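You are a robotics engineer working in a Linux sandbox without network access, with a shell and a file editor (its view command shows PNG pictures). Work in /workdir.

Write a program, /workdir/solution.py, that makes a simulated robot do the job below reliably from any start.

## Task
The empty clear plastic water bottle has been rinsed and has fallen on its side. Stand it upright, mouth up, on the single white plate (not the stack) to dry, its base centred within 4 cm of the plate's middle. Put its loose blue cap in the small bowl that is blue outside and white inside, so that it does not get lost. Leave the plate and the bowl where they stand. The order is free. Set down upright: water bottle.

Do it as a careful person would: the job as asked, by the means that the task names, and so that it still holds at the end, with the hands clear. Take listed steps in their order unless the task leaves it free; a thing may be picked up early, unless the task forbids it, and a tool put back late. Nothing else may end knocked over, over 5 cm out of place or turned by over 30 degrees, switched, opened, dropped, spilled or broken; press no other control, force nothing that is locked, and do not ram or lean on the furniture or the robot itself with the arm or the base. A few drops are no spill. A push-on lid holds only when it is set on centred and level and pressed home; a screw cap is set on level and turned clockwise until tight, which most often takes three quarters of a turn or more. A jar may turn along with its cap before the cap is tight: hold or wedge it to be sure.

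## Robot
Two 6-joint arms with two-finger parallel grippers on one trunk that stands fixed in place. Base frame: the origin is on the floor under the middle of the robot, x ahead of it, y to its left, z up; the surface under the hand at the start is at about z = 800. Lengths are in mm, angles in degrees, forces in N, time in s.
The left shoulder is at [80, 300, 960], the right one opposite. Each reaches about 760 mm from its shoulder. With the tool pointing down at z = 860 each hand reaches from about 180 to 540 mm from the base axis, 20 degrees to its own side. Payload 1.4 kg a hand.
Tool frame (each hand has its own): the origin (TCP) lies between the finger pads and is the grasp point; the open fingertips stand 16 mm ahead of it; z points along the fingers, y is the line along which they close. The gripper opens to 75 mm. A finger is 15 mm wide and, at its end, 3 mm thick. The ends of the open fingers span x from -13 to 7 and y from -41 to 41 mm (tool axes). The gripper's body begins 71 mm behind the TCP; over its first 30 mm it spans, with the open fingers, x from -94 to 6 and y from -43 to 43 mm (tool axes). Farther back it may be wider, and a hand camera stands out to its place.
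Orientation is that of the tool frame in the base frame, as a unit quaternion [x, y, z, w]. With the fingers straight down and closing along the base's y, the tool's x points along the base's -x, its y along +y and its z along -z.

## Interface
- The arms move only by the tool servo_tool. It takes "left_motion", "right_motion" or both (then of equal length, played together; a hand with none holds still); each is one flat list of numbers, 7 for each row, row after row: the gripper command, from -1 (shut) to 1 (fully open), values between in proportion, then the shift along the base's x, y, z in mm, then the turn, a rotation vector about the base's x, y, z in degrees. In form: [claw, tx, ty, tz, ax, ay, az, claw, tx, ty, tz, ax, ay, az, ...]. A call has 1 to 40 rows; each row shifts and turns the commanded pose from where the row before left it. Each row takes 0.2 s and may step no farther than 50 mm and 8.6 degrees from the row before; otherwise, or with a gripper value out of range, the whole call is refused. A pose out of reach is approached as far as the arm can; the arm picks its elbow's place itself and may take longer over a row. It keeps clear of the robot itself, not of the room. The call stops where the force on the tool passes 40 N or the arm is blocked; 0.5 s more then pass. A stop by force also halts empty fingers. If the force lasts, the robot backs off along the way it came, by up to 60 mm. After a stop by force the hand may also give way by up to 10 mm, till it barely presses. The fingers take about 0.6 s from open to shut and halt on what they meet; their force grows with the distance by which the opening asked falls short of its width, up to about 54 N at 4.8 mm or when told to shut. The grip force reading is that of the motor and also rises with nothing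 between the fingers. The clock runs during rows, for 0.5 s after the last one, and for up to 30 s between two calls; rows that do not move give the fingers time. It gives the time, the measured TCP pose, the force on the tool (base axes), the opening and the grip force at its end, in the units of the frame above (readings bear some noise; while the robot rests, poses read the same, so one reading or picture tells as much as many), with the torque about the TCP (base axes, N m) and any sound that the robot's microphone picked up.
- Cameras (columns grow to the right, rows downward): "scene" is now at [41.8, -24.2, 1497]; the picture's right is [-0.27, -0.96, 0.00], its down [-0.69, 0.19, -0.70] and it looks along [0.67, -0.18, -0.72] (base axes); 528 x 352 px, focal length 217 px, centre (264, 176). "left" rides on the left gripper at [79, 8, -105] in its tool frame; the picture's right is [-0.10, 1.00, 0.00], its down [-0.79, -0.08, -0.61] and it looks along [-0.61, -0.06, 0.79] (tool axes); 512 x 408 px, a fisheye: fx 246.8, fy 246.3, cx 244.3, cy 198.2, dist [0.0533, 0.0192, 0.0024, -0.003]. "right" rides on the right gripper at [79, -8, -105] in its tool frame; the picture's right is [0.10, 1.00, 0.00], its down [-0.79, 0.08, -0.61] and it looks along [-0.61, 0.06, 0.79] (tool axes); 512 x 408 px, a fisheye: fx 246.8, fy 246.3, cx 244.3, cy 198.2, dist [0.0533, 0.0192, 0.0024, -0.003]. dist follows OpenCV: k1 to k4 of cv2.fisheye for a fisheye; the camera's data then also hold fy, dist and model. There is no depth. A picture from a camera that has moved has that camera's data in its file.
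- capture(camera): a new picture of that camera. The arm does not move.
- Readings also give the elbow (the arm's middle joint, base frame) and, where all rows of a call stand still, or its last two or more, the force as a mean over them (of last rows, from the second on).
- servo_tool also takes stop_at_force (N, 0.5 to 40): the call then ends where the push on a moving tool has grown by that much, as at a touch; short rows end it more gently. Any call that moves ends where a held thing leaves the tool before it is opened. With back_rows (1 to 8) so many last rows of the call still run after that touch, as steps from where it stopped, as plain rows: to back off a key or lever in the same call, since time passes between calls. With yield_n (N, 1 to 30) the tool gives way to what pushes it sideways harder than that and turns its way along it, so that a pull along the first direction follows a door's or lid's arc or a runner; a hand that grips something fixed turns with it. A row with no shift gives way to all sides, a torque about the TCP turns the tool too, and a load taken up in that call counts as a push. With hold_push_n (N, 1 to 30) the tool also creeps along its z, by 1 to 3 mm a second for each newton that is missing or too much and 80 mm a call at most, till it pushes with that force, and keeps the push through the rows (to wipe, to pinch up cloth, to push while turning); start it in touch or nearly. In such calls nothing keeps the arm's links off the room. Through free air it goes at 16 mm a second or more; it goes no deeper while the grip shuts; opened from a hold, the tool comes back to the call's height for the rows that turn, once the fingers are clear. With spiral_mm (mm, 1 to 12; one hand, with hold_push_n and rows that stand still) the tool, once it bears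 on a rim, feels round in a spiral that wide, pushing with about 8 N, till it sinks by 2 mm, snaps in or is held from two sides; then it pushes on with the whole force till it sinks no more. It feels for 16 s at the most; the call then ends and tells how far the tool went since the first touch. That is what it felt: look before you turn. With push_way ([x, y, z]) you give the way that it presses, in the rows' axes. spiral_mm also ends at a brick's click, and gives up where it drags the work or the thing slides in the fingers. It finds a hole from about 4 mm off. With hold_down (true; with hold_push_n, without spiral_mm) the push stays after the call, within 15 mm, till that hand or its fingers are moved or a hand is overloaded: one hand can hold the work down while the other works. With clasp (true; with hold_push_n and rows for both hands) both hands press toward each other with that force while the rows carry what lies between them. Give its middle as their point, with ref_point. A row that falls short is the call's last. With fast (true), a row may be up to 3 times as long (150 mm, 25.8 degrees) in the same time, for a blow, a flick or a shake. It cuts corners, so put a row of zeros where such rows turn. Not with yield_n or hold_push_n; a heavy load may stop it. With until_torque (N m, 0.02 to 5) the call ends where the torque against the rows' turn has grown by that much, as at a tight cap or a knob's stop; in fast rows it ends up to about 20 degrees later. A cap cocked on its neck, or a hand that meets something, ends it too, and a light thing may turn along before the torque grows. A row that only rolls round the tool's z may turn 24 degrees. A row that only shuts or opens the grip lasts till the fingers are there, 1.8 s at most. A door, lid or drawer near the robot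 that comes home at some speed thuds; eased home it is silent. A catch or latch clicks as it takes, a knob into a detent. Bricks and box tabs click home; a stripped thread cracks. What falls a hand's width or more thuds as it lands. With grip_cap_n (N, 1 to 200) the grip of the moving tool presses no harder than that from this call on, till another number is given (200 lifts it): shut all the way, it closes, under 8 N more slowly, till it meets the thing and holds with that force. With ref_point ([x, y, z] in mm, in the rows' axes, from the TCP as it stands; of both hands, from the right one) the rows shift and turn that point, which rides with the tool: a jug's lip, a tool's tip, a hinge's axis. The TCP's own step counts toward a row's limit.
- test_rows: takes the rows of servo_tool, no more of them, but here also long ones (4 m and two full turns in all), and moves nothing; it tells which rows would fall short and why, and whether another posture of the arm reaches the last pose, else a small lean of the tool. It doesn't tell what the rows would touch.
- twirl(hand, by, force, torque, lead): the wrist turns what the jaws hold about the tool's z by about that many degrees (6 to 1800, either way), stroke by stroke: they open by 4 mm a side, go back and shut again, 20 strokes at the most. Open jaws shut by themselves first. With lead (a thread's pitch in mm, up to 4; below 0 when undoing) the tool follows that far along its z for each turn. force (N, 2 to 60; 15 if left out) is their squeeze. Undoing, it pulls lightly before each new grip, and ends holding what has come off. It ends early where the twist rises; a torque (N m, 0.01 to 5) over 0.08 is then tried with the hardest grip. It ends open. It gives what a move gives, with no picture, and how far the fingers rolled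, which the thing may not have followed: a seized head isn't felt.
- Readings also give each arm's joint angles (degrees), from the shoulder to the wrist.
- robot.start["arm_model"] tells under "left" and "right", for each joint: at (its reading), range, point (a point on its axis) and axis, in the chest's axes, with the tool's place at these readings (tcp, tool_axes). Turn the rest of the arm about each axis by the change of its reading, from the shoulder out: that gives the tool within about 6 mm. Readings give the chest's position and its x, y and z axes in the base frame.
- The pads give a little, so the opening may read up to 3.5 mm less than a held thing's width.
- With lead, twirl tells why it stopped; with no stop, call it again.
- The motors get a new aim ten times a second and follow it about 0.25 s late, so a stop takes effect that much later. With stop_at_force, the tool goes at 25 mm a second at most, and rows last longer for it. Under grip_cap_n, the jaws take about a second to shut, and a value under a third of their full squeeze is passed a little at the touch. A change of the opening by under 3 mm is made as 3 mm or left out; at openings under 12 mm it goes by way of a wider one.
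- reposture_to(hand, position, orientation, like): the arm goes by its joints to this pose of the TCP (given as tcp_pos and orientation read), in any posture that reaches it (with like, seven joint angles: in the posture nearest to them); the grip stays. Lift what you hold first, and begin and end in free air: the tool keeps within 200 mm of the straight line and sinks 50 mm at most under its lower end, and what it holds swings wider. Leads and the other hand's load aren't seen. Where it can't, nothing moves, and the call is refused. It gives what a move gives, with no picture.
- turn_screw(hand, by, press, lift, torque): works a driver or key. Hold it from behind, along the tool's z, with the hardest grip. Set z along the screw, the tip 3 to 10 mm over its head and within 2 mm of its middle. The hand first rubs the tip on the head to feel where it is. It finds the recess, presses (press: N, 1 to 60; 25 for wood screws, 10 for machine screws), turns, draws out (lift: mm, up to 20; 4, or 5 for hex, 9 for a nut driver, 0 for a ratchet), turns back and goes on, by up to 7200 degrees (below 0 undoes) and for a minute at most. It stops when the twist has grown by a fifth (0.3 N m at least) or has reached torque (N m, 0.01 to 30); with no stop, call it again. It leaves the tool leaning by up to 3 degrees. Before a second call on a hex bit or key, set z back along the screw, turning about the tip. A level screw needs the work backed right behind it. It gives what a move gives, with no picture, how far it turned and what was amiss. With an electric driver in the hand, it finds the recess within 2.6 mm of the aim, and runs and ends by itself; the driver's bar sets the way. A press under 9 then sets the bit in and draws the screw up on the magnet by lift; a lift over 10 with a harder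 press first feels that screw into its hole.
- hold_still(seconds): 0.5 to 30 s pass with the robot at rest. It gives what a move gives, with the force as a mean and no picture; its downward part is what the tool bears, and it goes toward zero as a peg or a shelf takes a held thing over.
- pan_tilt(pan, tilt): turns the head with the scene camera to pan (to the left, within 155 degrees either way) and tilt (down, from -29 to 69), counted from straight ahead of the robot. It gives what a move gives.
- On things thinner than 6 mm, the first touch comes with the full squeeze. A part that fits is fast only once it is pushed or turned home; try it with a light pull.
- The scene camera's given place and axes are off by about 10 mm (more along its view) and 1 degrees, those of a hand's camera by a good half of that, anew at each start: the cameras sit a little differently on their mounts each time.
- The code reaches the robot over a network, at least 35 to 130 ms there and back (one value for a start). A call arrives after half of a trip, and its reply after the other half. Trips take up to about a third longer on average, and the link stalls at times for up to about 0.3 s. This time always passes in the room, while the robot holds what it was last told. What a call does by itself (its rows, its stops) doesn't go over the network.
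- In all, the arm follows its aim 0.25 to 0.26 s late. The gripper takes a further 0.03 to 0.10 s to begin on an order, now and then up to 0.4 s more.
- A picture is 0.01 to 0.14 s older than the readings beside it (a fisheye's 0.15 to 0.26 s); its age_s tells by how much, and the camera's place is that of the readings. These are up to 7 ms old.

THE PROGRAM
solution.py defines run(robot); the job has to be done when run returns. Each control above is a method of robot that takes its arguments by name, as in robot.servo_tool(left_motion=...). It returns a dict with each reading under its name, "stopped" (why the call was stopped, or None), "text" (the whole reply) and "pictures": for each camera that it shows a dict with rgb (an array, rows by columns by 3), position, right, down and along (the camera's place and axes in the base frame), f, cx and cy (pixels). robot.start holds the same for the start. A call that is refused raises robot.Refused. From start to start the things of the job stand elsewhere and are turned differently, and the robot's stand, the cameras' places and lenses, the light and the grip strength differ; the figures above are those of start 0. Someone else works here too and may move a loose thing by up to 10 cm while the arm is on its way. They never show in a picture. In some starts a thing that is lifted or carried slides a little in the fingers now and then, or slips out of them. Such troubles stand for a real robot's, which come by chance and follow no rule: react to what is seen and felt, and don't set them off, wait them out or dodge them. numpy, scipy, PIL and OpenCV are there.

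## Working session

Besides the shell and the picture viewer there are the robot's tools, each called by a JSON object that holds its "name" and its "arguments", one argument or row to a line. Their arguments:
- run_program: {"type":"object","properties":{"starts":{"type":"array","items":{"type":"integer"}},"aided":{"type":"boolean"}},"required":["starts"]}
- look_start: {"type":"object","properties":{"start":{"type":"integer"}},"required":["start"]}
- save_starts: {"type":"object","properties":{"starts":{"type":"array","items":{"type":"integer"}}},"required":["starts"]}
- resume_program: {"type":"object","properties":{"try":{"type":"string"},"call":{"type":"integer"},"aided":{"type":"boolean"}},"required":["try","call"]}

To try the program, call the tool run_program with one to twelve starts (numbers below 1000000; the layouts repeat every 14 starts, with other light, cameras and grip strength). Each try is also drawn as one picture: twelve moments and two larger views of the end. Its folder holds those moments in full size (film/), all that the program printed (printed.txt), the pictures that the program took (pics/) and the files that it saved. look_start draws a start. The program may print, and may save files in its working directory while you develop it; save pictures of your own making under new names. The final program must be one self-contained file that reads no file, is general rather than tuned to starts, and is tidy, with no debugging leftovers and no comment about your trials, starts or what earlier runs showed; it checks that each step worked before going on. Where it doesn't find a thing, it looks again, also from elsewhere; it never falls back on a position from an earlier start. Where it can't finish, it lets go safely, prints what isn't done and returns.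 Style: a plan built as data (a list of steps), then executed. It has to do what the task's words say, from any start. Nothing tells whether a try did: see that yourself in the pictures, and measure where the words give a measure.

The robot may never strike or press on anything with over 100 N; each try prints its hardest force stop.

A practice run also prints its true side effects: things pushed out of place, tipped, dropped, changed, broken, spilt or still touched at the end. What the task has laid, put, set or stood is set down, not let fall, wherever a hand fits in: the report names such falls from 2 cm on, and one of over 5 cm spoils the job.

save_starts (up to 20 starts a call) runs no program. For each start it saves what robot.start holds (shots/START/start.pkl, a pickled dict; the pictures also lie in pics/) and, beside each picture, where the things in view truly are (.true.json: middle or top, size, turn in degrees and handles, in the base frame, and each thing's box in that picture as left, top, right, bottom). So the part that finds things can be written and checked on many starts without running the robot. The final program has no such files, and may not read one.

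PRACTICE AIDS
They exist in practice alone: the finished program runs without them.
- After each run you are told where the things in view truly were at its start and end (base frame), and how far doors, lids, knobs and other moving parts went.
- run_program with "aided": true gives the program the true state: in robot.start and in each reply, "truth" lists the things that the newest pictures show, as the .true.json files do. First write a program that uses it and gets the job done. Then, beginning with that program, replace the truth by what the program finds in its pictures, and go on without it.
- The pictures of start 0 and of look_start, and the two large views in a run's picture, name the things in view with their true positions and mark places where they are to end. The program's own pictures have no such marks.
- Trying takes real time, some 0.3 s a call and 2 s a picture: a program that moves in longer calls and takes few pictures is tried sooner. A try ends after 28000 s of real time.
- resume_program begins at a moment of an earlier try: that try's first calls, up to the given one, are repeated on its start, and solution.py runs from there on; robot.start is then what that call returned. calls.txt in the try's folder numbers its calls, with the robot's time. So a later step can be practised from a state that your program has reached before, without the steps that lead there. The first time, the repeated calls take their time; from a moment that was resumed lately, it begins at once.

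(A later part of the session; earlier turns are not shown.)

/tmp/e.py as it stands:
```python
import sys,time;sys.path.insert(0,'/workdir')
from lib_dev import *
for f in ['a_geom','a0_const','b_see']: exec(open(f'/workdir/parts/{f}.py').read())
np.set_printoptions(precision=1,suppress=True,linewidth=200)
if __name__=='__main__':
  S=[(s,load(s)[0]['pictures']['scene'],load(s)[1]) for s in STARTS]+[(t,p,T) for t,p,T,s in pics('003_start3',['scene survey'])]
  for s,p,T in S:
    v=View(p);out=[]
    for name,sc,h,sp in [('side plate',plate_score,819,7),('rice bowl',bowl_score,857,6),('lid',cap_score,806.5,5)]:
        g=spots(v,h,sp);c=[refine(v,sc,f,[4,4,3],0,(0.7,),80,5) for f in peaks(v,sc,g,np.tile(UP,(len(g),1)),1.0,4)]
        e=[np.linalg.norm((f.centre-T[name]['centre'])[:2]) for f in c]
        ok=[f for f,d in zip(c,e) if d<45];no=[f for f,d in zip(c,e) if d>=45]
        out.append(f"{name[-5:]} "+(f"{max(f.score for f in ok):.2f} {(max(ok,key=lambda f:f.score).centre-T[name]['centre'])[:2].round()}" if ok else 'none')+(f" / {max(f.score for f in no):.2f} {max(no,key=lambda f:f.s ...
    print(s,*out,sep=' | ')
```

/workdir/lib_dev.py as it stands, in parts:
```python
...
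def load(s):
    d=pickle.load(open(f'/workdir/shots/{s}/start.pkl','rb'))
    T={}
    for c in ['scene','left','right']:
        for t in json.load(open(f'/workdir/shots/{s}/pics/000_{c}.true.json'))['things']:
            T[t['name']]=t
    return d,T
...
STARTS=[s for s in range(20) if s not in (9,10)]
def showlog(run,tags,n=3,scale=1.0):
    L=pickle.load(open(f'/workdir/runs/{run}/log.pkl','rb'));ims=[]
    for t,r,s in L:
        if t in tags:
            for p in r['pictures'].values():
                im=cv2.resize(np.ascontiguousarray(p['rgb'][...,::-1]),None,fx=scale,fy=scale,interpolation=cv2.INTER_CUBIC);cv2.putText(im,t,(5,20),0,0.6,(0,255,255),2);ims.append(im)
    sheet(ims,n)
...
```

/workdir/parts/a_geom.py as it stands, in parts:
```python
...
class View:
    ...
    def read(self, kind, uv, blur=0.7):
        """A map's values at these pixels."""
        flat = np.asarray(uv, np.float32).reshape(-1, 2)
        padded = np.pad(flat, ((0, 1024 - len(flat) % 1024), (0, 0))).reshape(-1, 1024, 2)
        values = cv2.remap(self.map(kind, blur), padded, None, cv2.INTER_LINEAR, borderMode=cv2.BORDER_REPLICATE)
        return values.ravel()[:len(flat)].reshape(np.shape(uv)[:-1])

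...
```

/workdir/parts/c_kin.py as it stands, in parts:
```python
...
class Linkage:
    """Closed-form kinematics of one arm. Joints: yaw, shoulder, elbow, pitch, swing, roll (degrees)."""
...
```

View /workdir/start0/pics/000_scene.png

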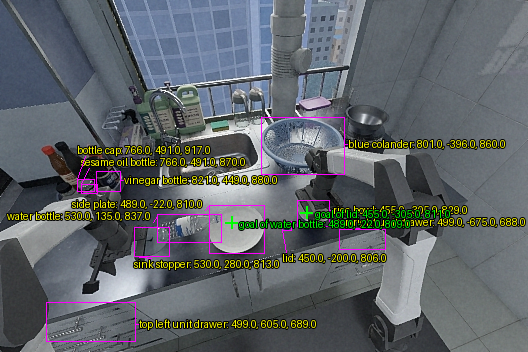

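```bash
cd /workdir; ls runs/003_start3 runs/003_start3/*/ | head -80; cat runs/003_start3/printed.txt; ls pics; cat shots/0/pics/000_scene.true.json
```

```text
runs/003_start3:
calls.txt
film
film.png
log.pkl
pics
printed.txt
solution.py

runs/003_start3/film/:
00_0s.png
01_5s.png
02_10s.png
03_18s.png
04_24s.png
05_30s.png
06_35s.png
07_52s.png
08_52s.png
09_57s.png
10_65s.png
11_65s.png

runs/003_start3/pics/:
000_left.json
000_left.png
000_right.json
000_right.png
000_scene.json
000_scene.png
005_scene.json
005_scene.png
007_right.json
007_right.png
009_right.json
009_right.png
012_right.json
012_right.png
014_right.json
014_right.png
019_right.json
019_right.png
021_right.json
021_right.png
023_right.json
023_right.png
026_right.json
026_right.png
030_right.json
030_right.png
033_scene.json
033_scene.png
036_left.json
036_left.png
038_left.json
038_left.png
040_left.json
040_left.png
043_left.json
043_left.png
046_left.json
046_left.png
048_left.json
048_left.png
051_left.json
051_left.png
052_scene.json
052_scene.png
054_right.json
054_right.png
058_left.json
058_left.png
059_right.json
059_right.png
061_left.json
061_left.png
064_left.json
064_left.png
066_right.json
066_right.png
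right [ 330. -450. 1000.] err [-1.5 -0.1 -6.3] [ 0.2  1.1 -0.4] dq [ 0.   0.6  0.7 -0.3 -0.4  0.4] slack 13 F [-0.1, 0.0, -2.3] gap 75.0 0.1 None 2.0
left [ 330.  420. 1000.] err [-2.3 -1.7 -4.4] [0.  0.7 0. ] dq [-0.3 -0.1  1.1 -0.4  0.4 -0.2] slack 13 F [0.3, -2.2, -2.2] gap 75.0 0.0 None 3.8
  pic scene survey [('water bottle', [485.0, 132.0, 834.0], 91), ('lid', [400.0, -200.0, 806.0], 0)]
right [ 400. -200.  916.] err [-0.1  0.4  4.2] [ 0.4 -0.4  0.3] dq [-0.1 -0.7 -0.1  0.2  0.4 -0.3] slack 30 F [0.1, -0.4, 2.4] gap 75.0 0.0 None 8.1
  pic right cap [('water bottle', [485.0, 132.0, 834.0], 91), ('lid', [400.0, -200.0, 806.0], 0)]
right [ 400. -200.  856.] err [3.1 0.5 5.3] [ 0.6 -0.6  0.2] dq [-0.2 -0.5 -0.6  0.3  0.5 -0.4] slack 43 F [3.6, 1.5, 1.8] gap 75.0 0.1 None 9.2
  pic right cap [('water bottle', [485.0, 132.0, 834.0], 91), ('lid', [400.0, -200.0, 806.0], 0)]
right [ 400. -200.  831.] err [-1.5 -0.1  0.3] [0.1 0.1 0.1] dq [-0.2 -0.8 -0.2  0.4  0.6 -0.4] slack 47 F [0.2, 0.2, 2.4] gap 75.0 0.0 None 10.3
  pic right cap [('water bottle', [485.0, 132.0, 834.0], 91), ('lid', [400.0, -200.0, 806.0], 0)]
right [ 400. -200.  804.] err [-0.2  1.4 14.9] [0.2 0.  0.2] dq [-0.1 -2.8 -1.3  3.4  0.7 -0.4] slack 45 F [1.9, 0.2, -1.0] gap 75.0 0.1 stopped in row 5 (right hand): the force on the tool changed by as much as was asked; the commanded pose now lies on the row's line, as far along as the tool got 12.0
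  pic right touch [('water bottle', [485.0, 132.0, 834.0], 91), ('lid', [400.0, -200.0, 806.0], 0)]
right [ 400. -199.  821.] err [-0.4  0.  -1.8] [0.1 0.  0.1] dq [-0.   0.1  0.3 -0.4  0.1 -0.1] slack 46 F [-0.4, -0.4, -2.0] gap 75.0 0.0 None 12.9
right grip 0 30.8 15.2 17.7 ["right joints allow a turn about the tool's z of: [110.0, -130.0]"]
right [ 400. -200.  916.] err [ 0.7  0.2 -5.8] [-0.1  0.8 -0.1] dq [-0.1  1.2 -0.2 -0.1  0.1  0. ] slack 30 F [2.8, 1.6, -1.7] gap 30.8 14.8 None 19.1
  pic right held cap [('water bottle', [485.0, 132.0, 834.0], 91), ('lid', [401.0, -201.0, 896.0], 1)]
right [ 472. -295.  915.] err [-0.1 -0.4  1.8] [-0.3 -0.2 -0.4] dq [ 0.1 -0.2 -0.   0.1 -0.4  0.4] slack 33 F [-9.0, 0.5, -2.0] gap 30.8 14.6 None 20.6
  pic right bowl [('water bottle', [485.0, 132.0, 834.0], 91), ('lid', [474.0, -295.0, 903.0], 6)]
right [ 472. -295.  870.] err [3.  0.7 4.9] [ 0.1 -0.7 -0.1] dq [ 0.1 -0.6 -0.5  0.3 -0.4  0.5] slack 43 F [1.3, 0.9, 2.1] gap 30.8 15.1 None 21.7
  pic right bowl [('water bottle', [485.0, 132.0, 834.0], 91), ('lid', [477.0, -294.0, 861.0], 6)]
right [ 472. -295.  815.] err [-1.   0.1 37.1] [-0.1  0.5 -0.1] dq [ 0.2 -4.3 -4.3  8.3 -0.5  0.7] slack 54 F [-1.1, -0.4, -1.6] gap 30.8 15.6 stopped in row 6 (right hand): the force on the tool changed by as much as was asked; the commanded pose now lies on the row's line, as far along as the tool got 23.6
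  pic right in bowl [('water bottle', [485.0, 132.0, 834.0], 91), ('lid', [473.0, -294.0, 838.0], 5)]
right grip 42 41.8 0.0 25.1 ["right joints allow a turn about the tool's z of: [120.0, -120.0]"]
right [ 472. -295.  915.] err [ 1.4  0.7 -4.7] [0.2 0.8 0.2] dq [-0.   1.2 -0.7  0.3  0.3 -0.1] slack 33 F [0.8, 0.7, -1.8] gap 41.8 0.1 None 26.3
right grip 75 74.8 0.0 27.5 ["right joints allow a turn about the tool's z of: [120.0, -120.0]"]
  pic right after [('water bottle', [485.0, 132.0, 834.0], 91), ('lid', [473.0, -293.0, 814.0], 0)]
right [ 330. -450. 1000.] err [ 5.6 -1.   2.2] [-0.1 -0.7  0.3] dq [ 0.2  0.6 -1.1 -0.2  0.3 -0.1] slack 13 F [4.2, -2.6, 2.5] gap 74.8 0.1 None 30.2
  pic scene survey [('water bottle', [485.0, 132.0, 834.0], 91), ('lid', [473.0, -293.0, 814.0], 0)]
beta 8
left [449. 118. 958.] err [-3.7 -0.5 -2.3] [0.2 0.  0.4] dq [-0.4 -0.4  1.1 -0.4  0.3 -0.8] slack 13 F [-7.2, 5.9, -3.3] gap 75.0 0.0 None 35.3
  pic left view [('water bottle', [485.0, 132.0, 834.0], 91), ('lid', [473.0, -293.0, 814.0], 0)]
left [475. 119. 902.] err [-4.5 -1.9  1.1] [ 0.5 -1.  -0.2] dq [-0.8 -1.6  2.8 -1.6  1.  -0.6] slack 5 F [-9.1, 6.5, -2.1] gap 75.0 0.0 None 36.7
  pic left pre [('water bottle', [485.0, 132.0, 834.0], 91), ('lid', [473.0, -293.0, 814.0], 0)]
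left [479. 123. 878.] err [ 2.5 -1.4  3.4] [-0.1 -0.3 -0.2] dq [-0.8 -1.3  1.5 -1.   1.  -0.4] slack 10 F [-3.3, 1.2, 1.7] gap 75.0 0.0 None 37.6
  pic left pre [('water bottle', [485.0, 132.0, 834.0], 91), ('lid', [473.0, -293.0, 814.0], 0)]
left [482. 128. 853.] err [0.  0.  0.2] [0.1 0.  0.2] dq [-0.8 -1.2  1.3 -0.8  1.1 -0.6] slack 15 F [0.0, -1.5, 1.9] gap 75.0 0.1 None 38.9
left [484. 131. 839.] err [ 0.5 -0.1  0.1] [-0.1  0.   0.3] dq [-0.8 -1.   1.  -0.7  1.  -0.8] slack 18 F [-0.5, -0.3, 1.2] gap 75.0 0.1 None 40.3
  pic left at [('water bottle', [485.0, 132.0, 834.0], 91), ('lid', [473.0, -293.0, 814.0], 0)]
left grip 0 60.1 7.6 43.4 ["left joints allow a turn about the tool's z of: [60.0, -180.0]"]
  pic left gripped [('water bottle', [484.0, 132.0, 834.0], 91), ('lid', [473.0, -293.0, 814.0], 0)]
left [465. 132. 904.] err [-2.6 -1.7 -6.7] [1.3 0.3 0. ] dq [-0.7  0.9  0.3 -0.1  1.1 -0.6] slack 23 F [8.1, -5.5, 0.5] gap 60.1 7.7 None 45.2
  pic left lifted [('water bottle', [461.0, 131.0, 893.0], 83), ('lid', [473.0, -293.0, 814.0], 0)]
left [434. -56. 961.] err [ -1.3  -0.6 -10.4] [1.7 1.2 0.7] dq [-0.6  0.9 -0.5  1.7  1.4  0.1] slack 32 F [4.5, -2.3, 0.9] gap 59.8 7.1 None 51.6
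  pic left upright [('water bottle', [434.0, -55.0, 947.0], 18), ('lid', [473.0, -293.0, 814.0], 0)]
  pic scene upright [('water bottle', [434.0, -55.0, 947.0], 18), ('lid', [473.0, -293.0, 814.0], 0)]
right [ 374. -256.  930.] err [ 2.2 -1.7  7.1] [ 0.2 -0.2 -0.2] dq [-0.4  0.  -1.7  1.5  0.2 -0.2] slack 21 F [-0.5, -0.5, 2.4] gap 74.8 0.0 None 55.8
  pic right upright [('water bottle', [434.0, -55.0, 947.0], 18), ('lid', [473.0, -293.0, 814.0], 0)]
left [434. -56. 941.] err [-1.8 -2.9 12. ] [-1.  -0.9 -0.4] dq [-0.9 -0.6 -0.5  1.7  1.2  0.1] slack 29 F [0.4, -1.4, 2.7] gap 59.8 7.3 None 56.9
left [434. -56. 896.] err [-0.6 -0.9 31.1] [-0.9 -0.7 -0.4] dq [-0.9 -6.2 -0.8  6.5  0.8 -0. ] slack 19 F [-0.2, -1.2, -0.3] gap 59.8 6.9 stopped in row 8 (left hand): the force on the tool changed by as much as was asked; the commanded pose now lies on the row's line, as far along as the tool got 59.1
  pic left down [('water bottle', [434.0, -56.0, 924.0], 15), ('lid', [473.0, -293.0, 814.0], 0)]
  pic right down [('water bottle', [434.0, -56.0, 924.0], 15), ('lid', [473.0, -293.0, 814.0], 0)]
left grip 75 74.8 0.2 61.2 ["left joints allow a turn about the tool's z of: [120.0, -110.0]"]
  pic left open [('water bottle', [441.0, -146.0, 838.0], 90), ('lid', [473.0, -293.0, 814.0], 0)]
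left [380. -12. 936.] err [ 0.9 -0.6 -1.6] [ 0.4  0.3 -0.2] dq [ 0.2  0.2 -0.5  1.  -0.5  0. ] slack 14 F [3.5, -3.5, -2.1] gap 74.8 0.1 None 63.5
  pic left back [('water bottle', [441.0, -146.0, 838.0], 90), ('lid', [473.0, -293.0, 814.0], 0)]
left [ 342.   20. 1015.] err [-1.   0.3 -1.7] [ 0.2 -0.   0.1] dq [ 0.   0.4 -0.1  0.5 -0.1  0.1] slack 13 F [3.2, -2.9, -0.7] gap 74.8 0.0 None 65.0
  pic right end [('water bottle', [441.0, -146.0, 838.0], 90), ('lid', [473.0, -293.0, 814.0], 0)]
  pic scene end [('water bottle', [441.0, -146.0, 838.0], 90), ('lid', [473.0, -293.0, 814.0], 0)]
{"time_s": 0.0, "things": [{"name": "water bottle", "centre": [530.0, 135.0, 837.0], "size": [64.0, 64.0, 213.0], "yaw": -111.0, "tilt": 89, "foot_top_z": [804.0, 871.0], "box": [157, 214, 221, 242]}, {"name": "side plate", "centre": [489.0, -22.0, 810.0], "size": [200.0, 197.0, 20.0], "yaw": 6.0, "tilt": 0, "foot_top_z": [800.0, 820.0], "box": [209, 205, 264, 253]}, {"name": "lid", "centre": [450.0, -200.0, 806.0], "size": [32.0, 32.0, 13.0], "yaw": -90.0, "tilt": 0, "foot_top_z": [800.0, 813.0], "box": [282, 221, 291, 230]}, {"name": "rice bowl", "centre": [455.0, -305.0, 829.0], "size": [120.0, 117.0, 58.0], "yaw": -83.0, "tilt": 0, "foot_top_z": [800.0, 858.0], "box": [297, 200, 329, 226]}, {"name": "sink stopper", "centre": [530.0, 280.0, 813.0], "size": [116.0, 116.0, 27.0], "yaw": 0.0, "tilt": 0, "foot_top_z": [800.0, 827.0], "handles": [[530.0, 280.0, 820.0]], "box": [134, 227, 169, 256]}, {"name": "top left unit drawer", "centre": [499.0, 605.0, 689.0], "handles": [[342.0, 605.0, 701.0]], "moves": "slides", "axis": [-1.0, 0.0, 0.0], "now": 0.0, "shut_open": [0.0, 273.0], "box": [46, 302, 135, 341]}, {"name": "sesame oil bottle", "centre": [766.0, 491.0, 870.0], "size": [45.0, 45.0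, 105.0], "yaw": -30.0, "tilt": 0, "foot_top_z": [818.0, 923.0], "box": [81, 184, 97, 193]}, {"name": "bottle cap", "centre": [766.0, 491.0, 917.0], "size": [46.0, 46.0, 18.0], "yaw": -30.0, "tilt": 0, "foot_top_z": [908.0, 926.0], "box": [77, 179, 94, 191]}, {"name": "blue colander", "centre": [801.0, -396.0, 860.0], "size": [380.0, 380.0, 121.0], "yaw": -90.0, "tilt": 0, "foot_top_z": [800.0, 921.0], "box": [261, 117, 344, 174]}, {"name": "top right unit drawer", "centre": [499.0, -675.0, 688.0], "handles": [[342.0, -675.0, 701.0]], "moves": "slides", "axis": [-1.0, 0.0, 0.0], "now": 0.0, "shut_open": [0.0, 273.0], "box": [339, 229, 385, 249]}, {"name": "vinegar bottle", "centre": [821.0, 449.0, 880.0], "size": [47.0, 47.0, 125.0], "yaw": -20.0, "tilt": 0, "foot_top_z": [818.0, 943.0], "box": [96, 171, 120, 191]}]}
```

```bash
cd /workdir; python -c "
from lib_dev import *
showlog('003_start3',['left view','left pre','left at','left lifted','left upright','left down','left open','left back','right upright','scene upright','scene survey'],4,0.95)"
```

```text
(no output)
```

View /tmp/m.png

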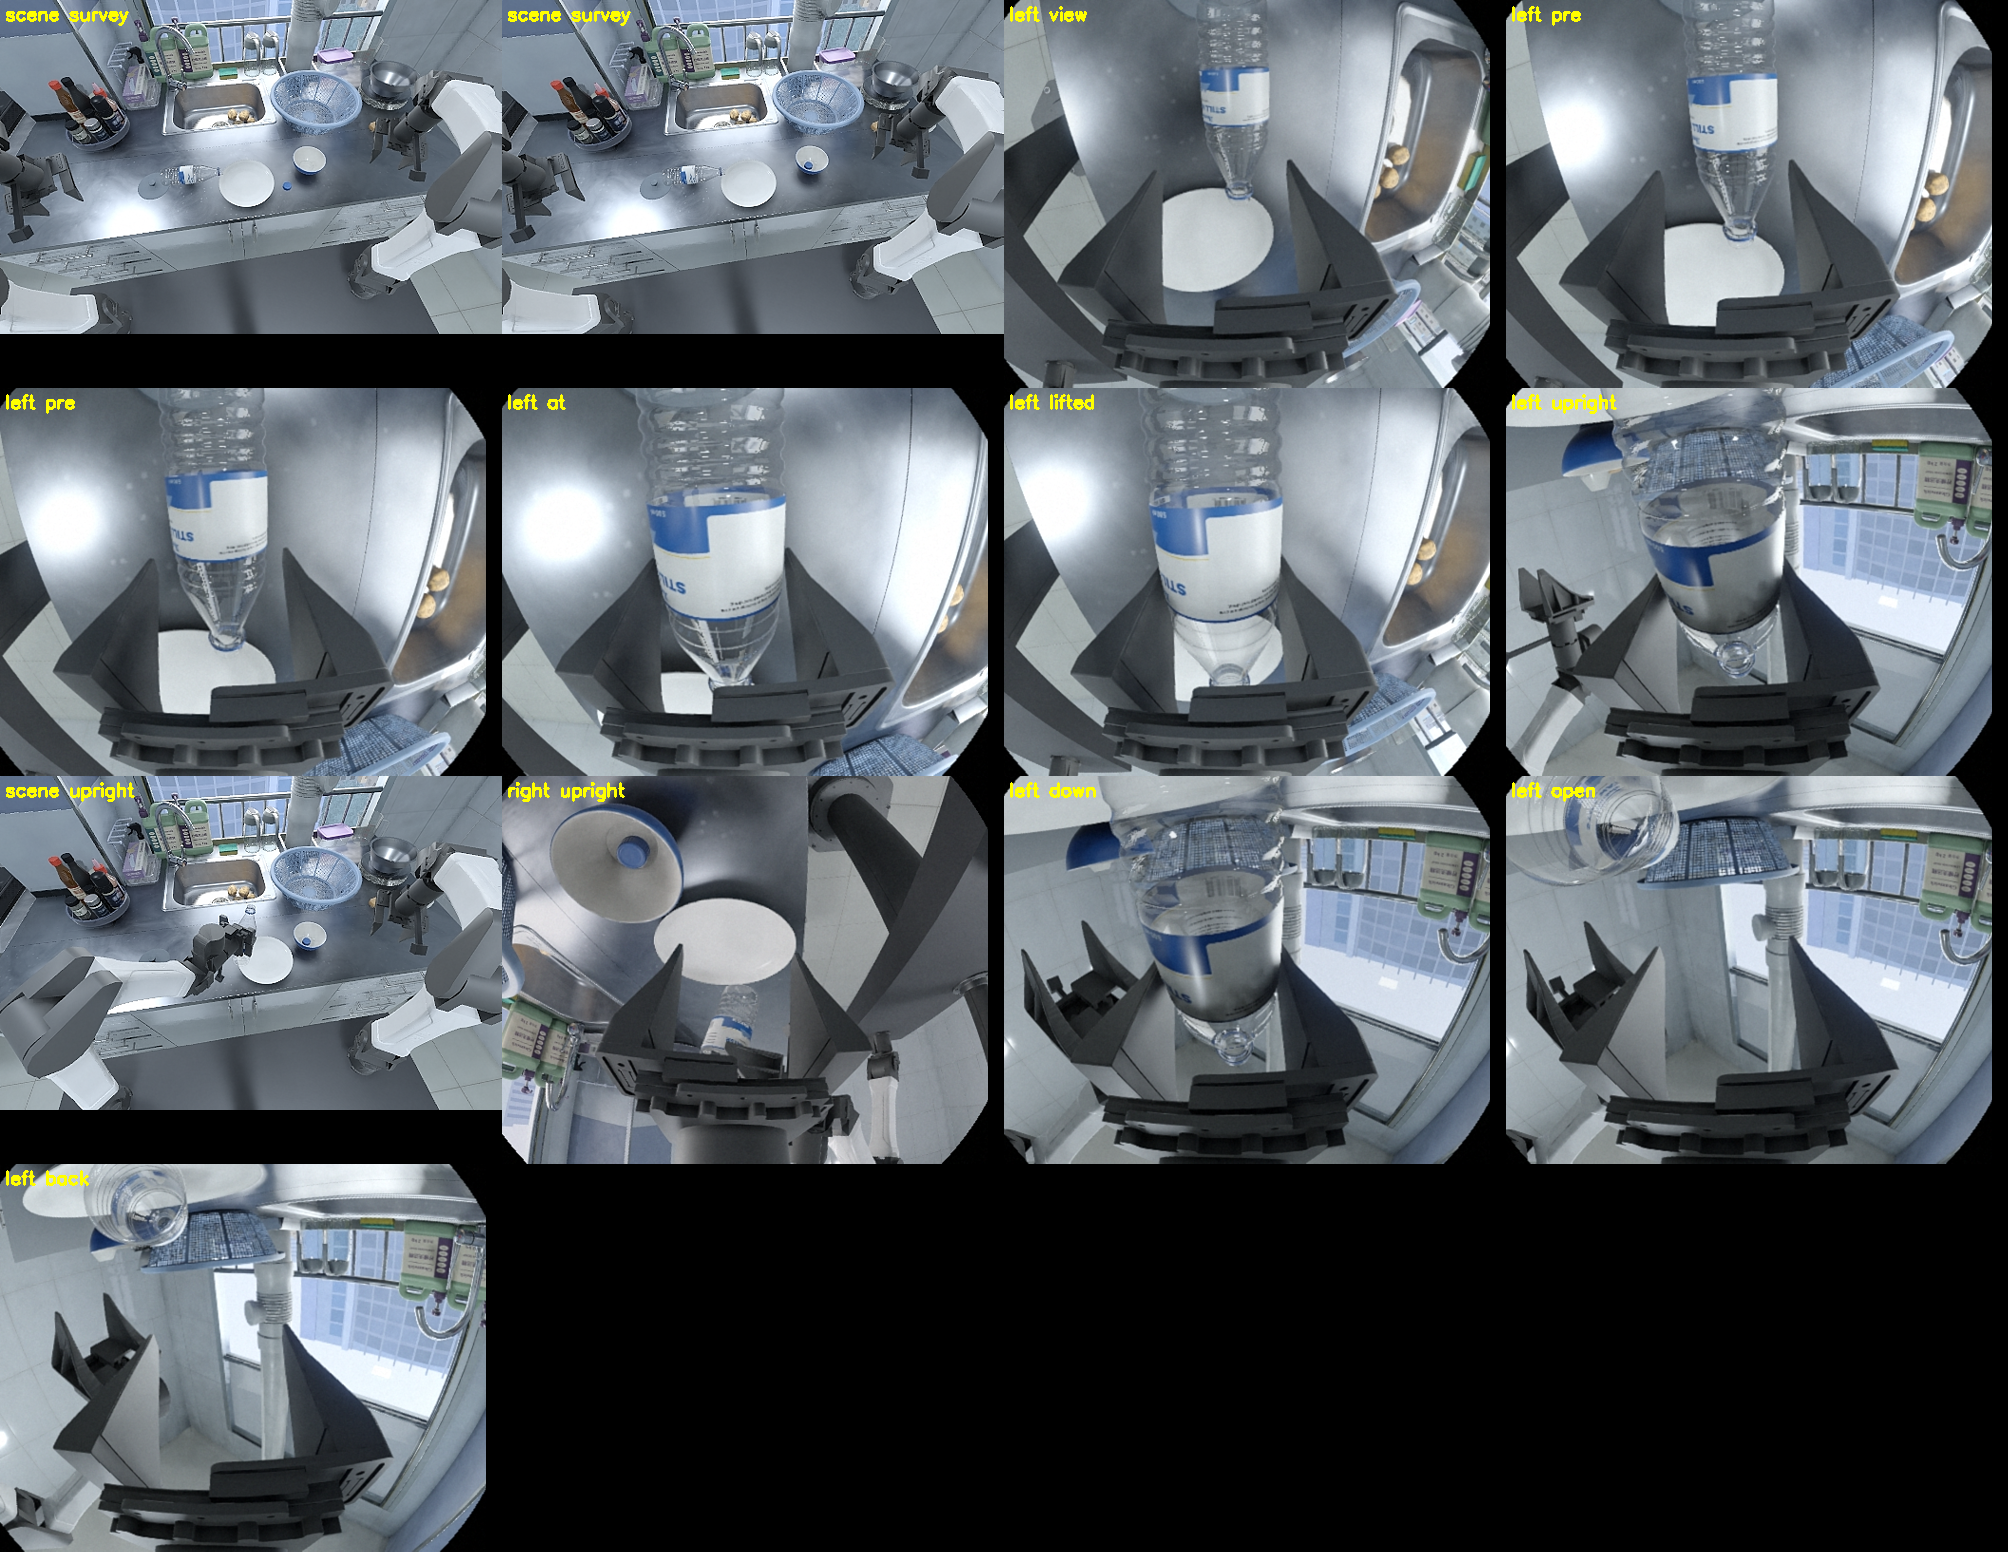

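```bash
cd /workdir; cat > /tmp/a.py <<'E'
__name__='x';exec(open('/tmp/e.py').read());exec(open('/workdir/parts/c_kin.py').read())
d,T=load(0)
m=d['arm_model']['left'];print(m['at'],m['range']);K=Linkage(m,np.array(d['chest position']));print(K.foot,K.offset,K.upper,K.fore,K.drop,K.crook,K.wrist)
names=set()
for s in STARTS:
    d,T=load(s);names|=set(T)
    c=lambda n:np.array(T[n]['centre'][:2]) if n in T else np.full(2,np.nan)
    print(s,'bot',c('water bottle'),'plate',c('side plate'),'cap',c('lid'),'bowl',c('rice bowl'),'col',c('blue colander'),'bowl-col',np.linalg.norm(c('rice bowl')-c('blue colander')).round()-190,'cap-plate',np.linalg.norm(c('lid')-c('side plate')).round()-100,'cap-bowl',np.linalg.norm(c('lid')-c('rice bowl')).round()-60)
print(names)
E
python /tmp/a.py
```

```text
[-0.22, 26.66, 0.0, 93.3, 59.89, 90.37, -0.33] [[-148.0, 173.0], [-88.0, 118.0], [0.0, 0.0], [2.0, 175.0], [-88.0, 88.0], [2.0, 178.0], [-118.0, 118.0]]
[ 60.  300.1 959.9] 20.000249998437518 263.99094681446934 252.19781918168917 74.00211658902042 13.786367526350219 [ -44.     0.  -166.3]
0 bot [530. 135.] plate [489. -22.] cap [ 450. -200.] bowl [ 455. -305.] col [ 801. -396.] bowl-col 168.0 cap-plate 82.0 cap-bowl 45.0
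1 bot [535. 103.] plate [538.  46.] cap [ 450. -200.] bowl [ 481. -373.] col [ 801. -396.] bowl-col 131.0 cap-plate 161.0 cap-bowl 116.0
2 bot [580.  96.] plate [601. -49.] cap [ 500. -250.] bowl [ 528. -425.] col [nan nan] bowl-col nan cap-plate 125.0 cap-bowl 117.0
3 bot [485. 132.] plate [434. -56.] cap [ 400. -200.] bowl [ 472. -295.] col [ 751. -396.] bowl-col 107.0 cap-plate 48.0 cap-bowl 59.0
4 bot [530. 186.] plate [489.  40.] cap [ 450. -150.] bowl [ 508. -336.] col [ 801. -346.] bowl-col 103.0 cap-plate 94.0 cap-bowl 135.0
5 bot [538. 197.] plate [544.  57.] cap [ 450. -150.] bowl [ 493. -263.] col [ 801. -346.] bowl-col 129.0 cap-plate 127.0 cap-bowl 61.0
6 bot [535. 132.] plate [537. -56.] cap [ 450. -200.] bowl [ 550. -270.] col [ 801. -396.] bowl-col 91.0 cap-plate 68.0 cap-bowl 62.0
7 bot [535. 112.] plate [532.  35.] cap [ 450. -200.] bowl [ 495. -325.] col [ 801. -396.] bowl-col 124.0 cap-plate 149.0 cap-bowl 73.0
8 bot [532.  87.] plate [567. -74.] cap [ 450. -250.] bowl [ 504. -385.] col [ 801. -446.] bowl-col 113.0 cap-plate 111.0 cap-bowl 85.0
11 bot [535. 132.] plate [548. -67.] cap [ 450. -200.] bowl [ 514. -329.] col [ 801. -396.] bowl-col 105.0 cap-plate 65.0 cap-bowl 84.0
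12 bot [538. 114.] plate [538.  31.] cap [ 450. -200.] bowl [ 534. -305.] col [ 801. -396.] bowl-col 92.0 cap-plate 147.0 cap-bowl 74.0
13 bot [536. 125.] plate [596. -72.] cap [ 450. -200.] bowl [ 507. -336.] col [ 801. -396.] bowl-col 110.0 cap-plate 94.0 cap-bowl 87.0
14 bot [530. 135.] plate [489. -22.] cap [ 450. -200.] bowl [ 455. -305.] col [ 801. -396.] bowl-col 168.0 cap-plate 82.0 cap-bowl 45.0
15 bot [535. 103.] plate [538.  46.] cap [ 450. -200.] bowl [ 481. -373.] col [ 801. -396.] bowl-col 131.0 cap-plate 161.0 cap-bowl 116.0
16 bot [580.  96.] plate [601. -49.] cap [ 500. -250.] bowl [ 528. -425.] col [nan nan] bowl-col nan cap-plate 125.0 cap-bowl 117.0
17 bot [485. 132.] plate [434. -56.] cap [ 400. -200.] bowl [ 472. -295.] col [ 751. -396.] bowl-col 107.0 cap-plate 48.0 cap-bowl 59.0
18 bot [530. 186.] plate [489.  40.] cap [ 450. -150.] bowl [ 508. -336.] col [ 801. -346.] bowl-col 103.0 cap-plate 94.0 cap-bowl 135.0
19 bot [538. 197.] plate [544.  57.] cap [ 450. -150.] bowl [ 493. -263.] col [ 801. -346.] bowl-col 129.0 cap-plate 127.0 cap-bowl 61.0
{'bottle cap', 'top right unit drawer', 'blue colander', 'sink stopper', 'pepper jar', 'second left unit drawer', 'rice bowl', 'side plate', 'jar lid', 'lid', 'water bottle', 'sesame oil bottle', 'chilli oil bottle', 'vinegar bottle', 'top left unit drawer', 'nail brush'}
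```

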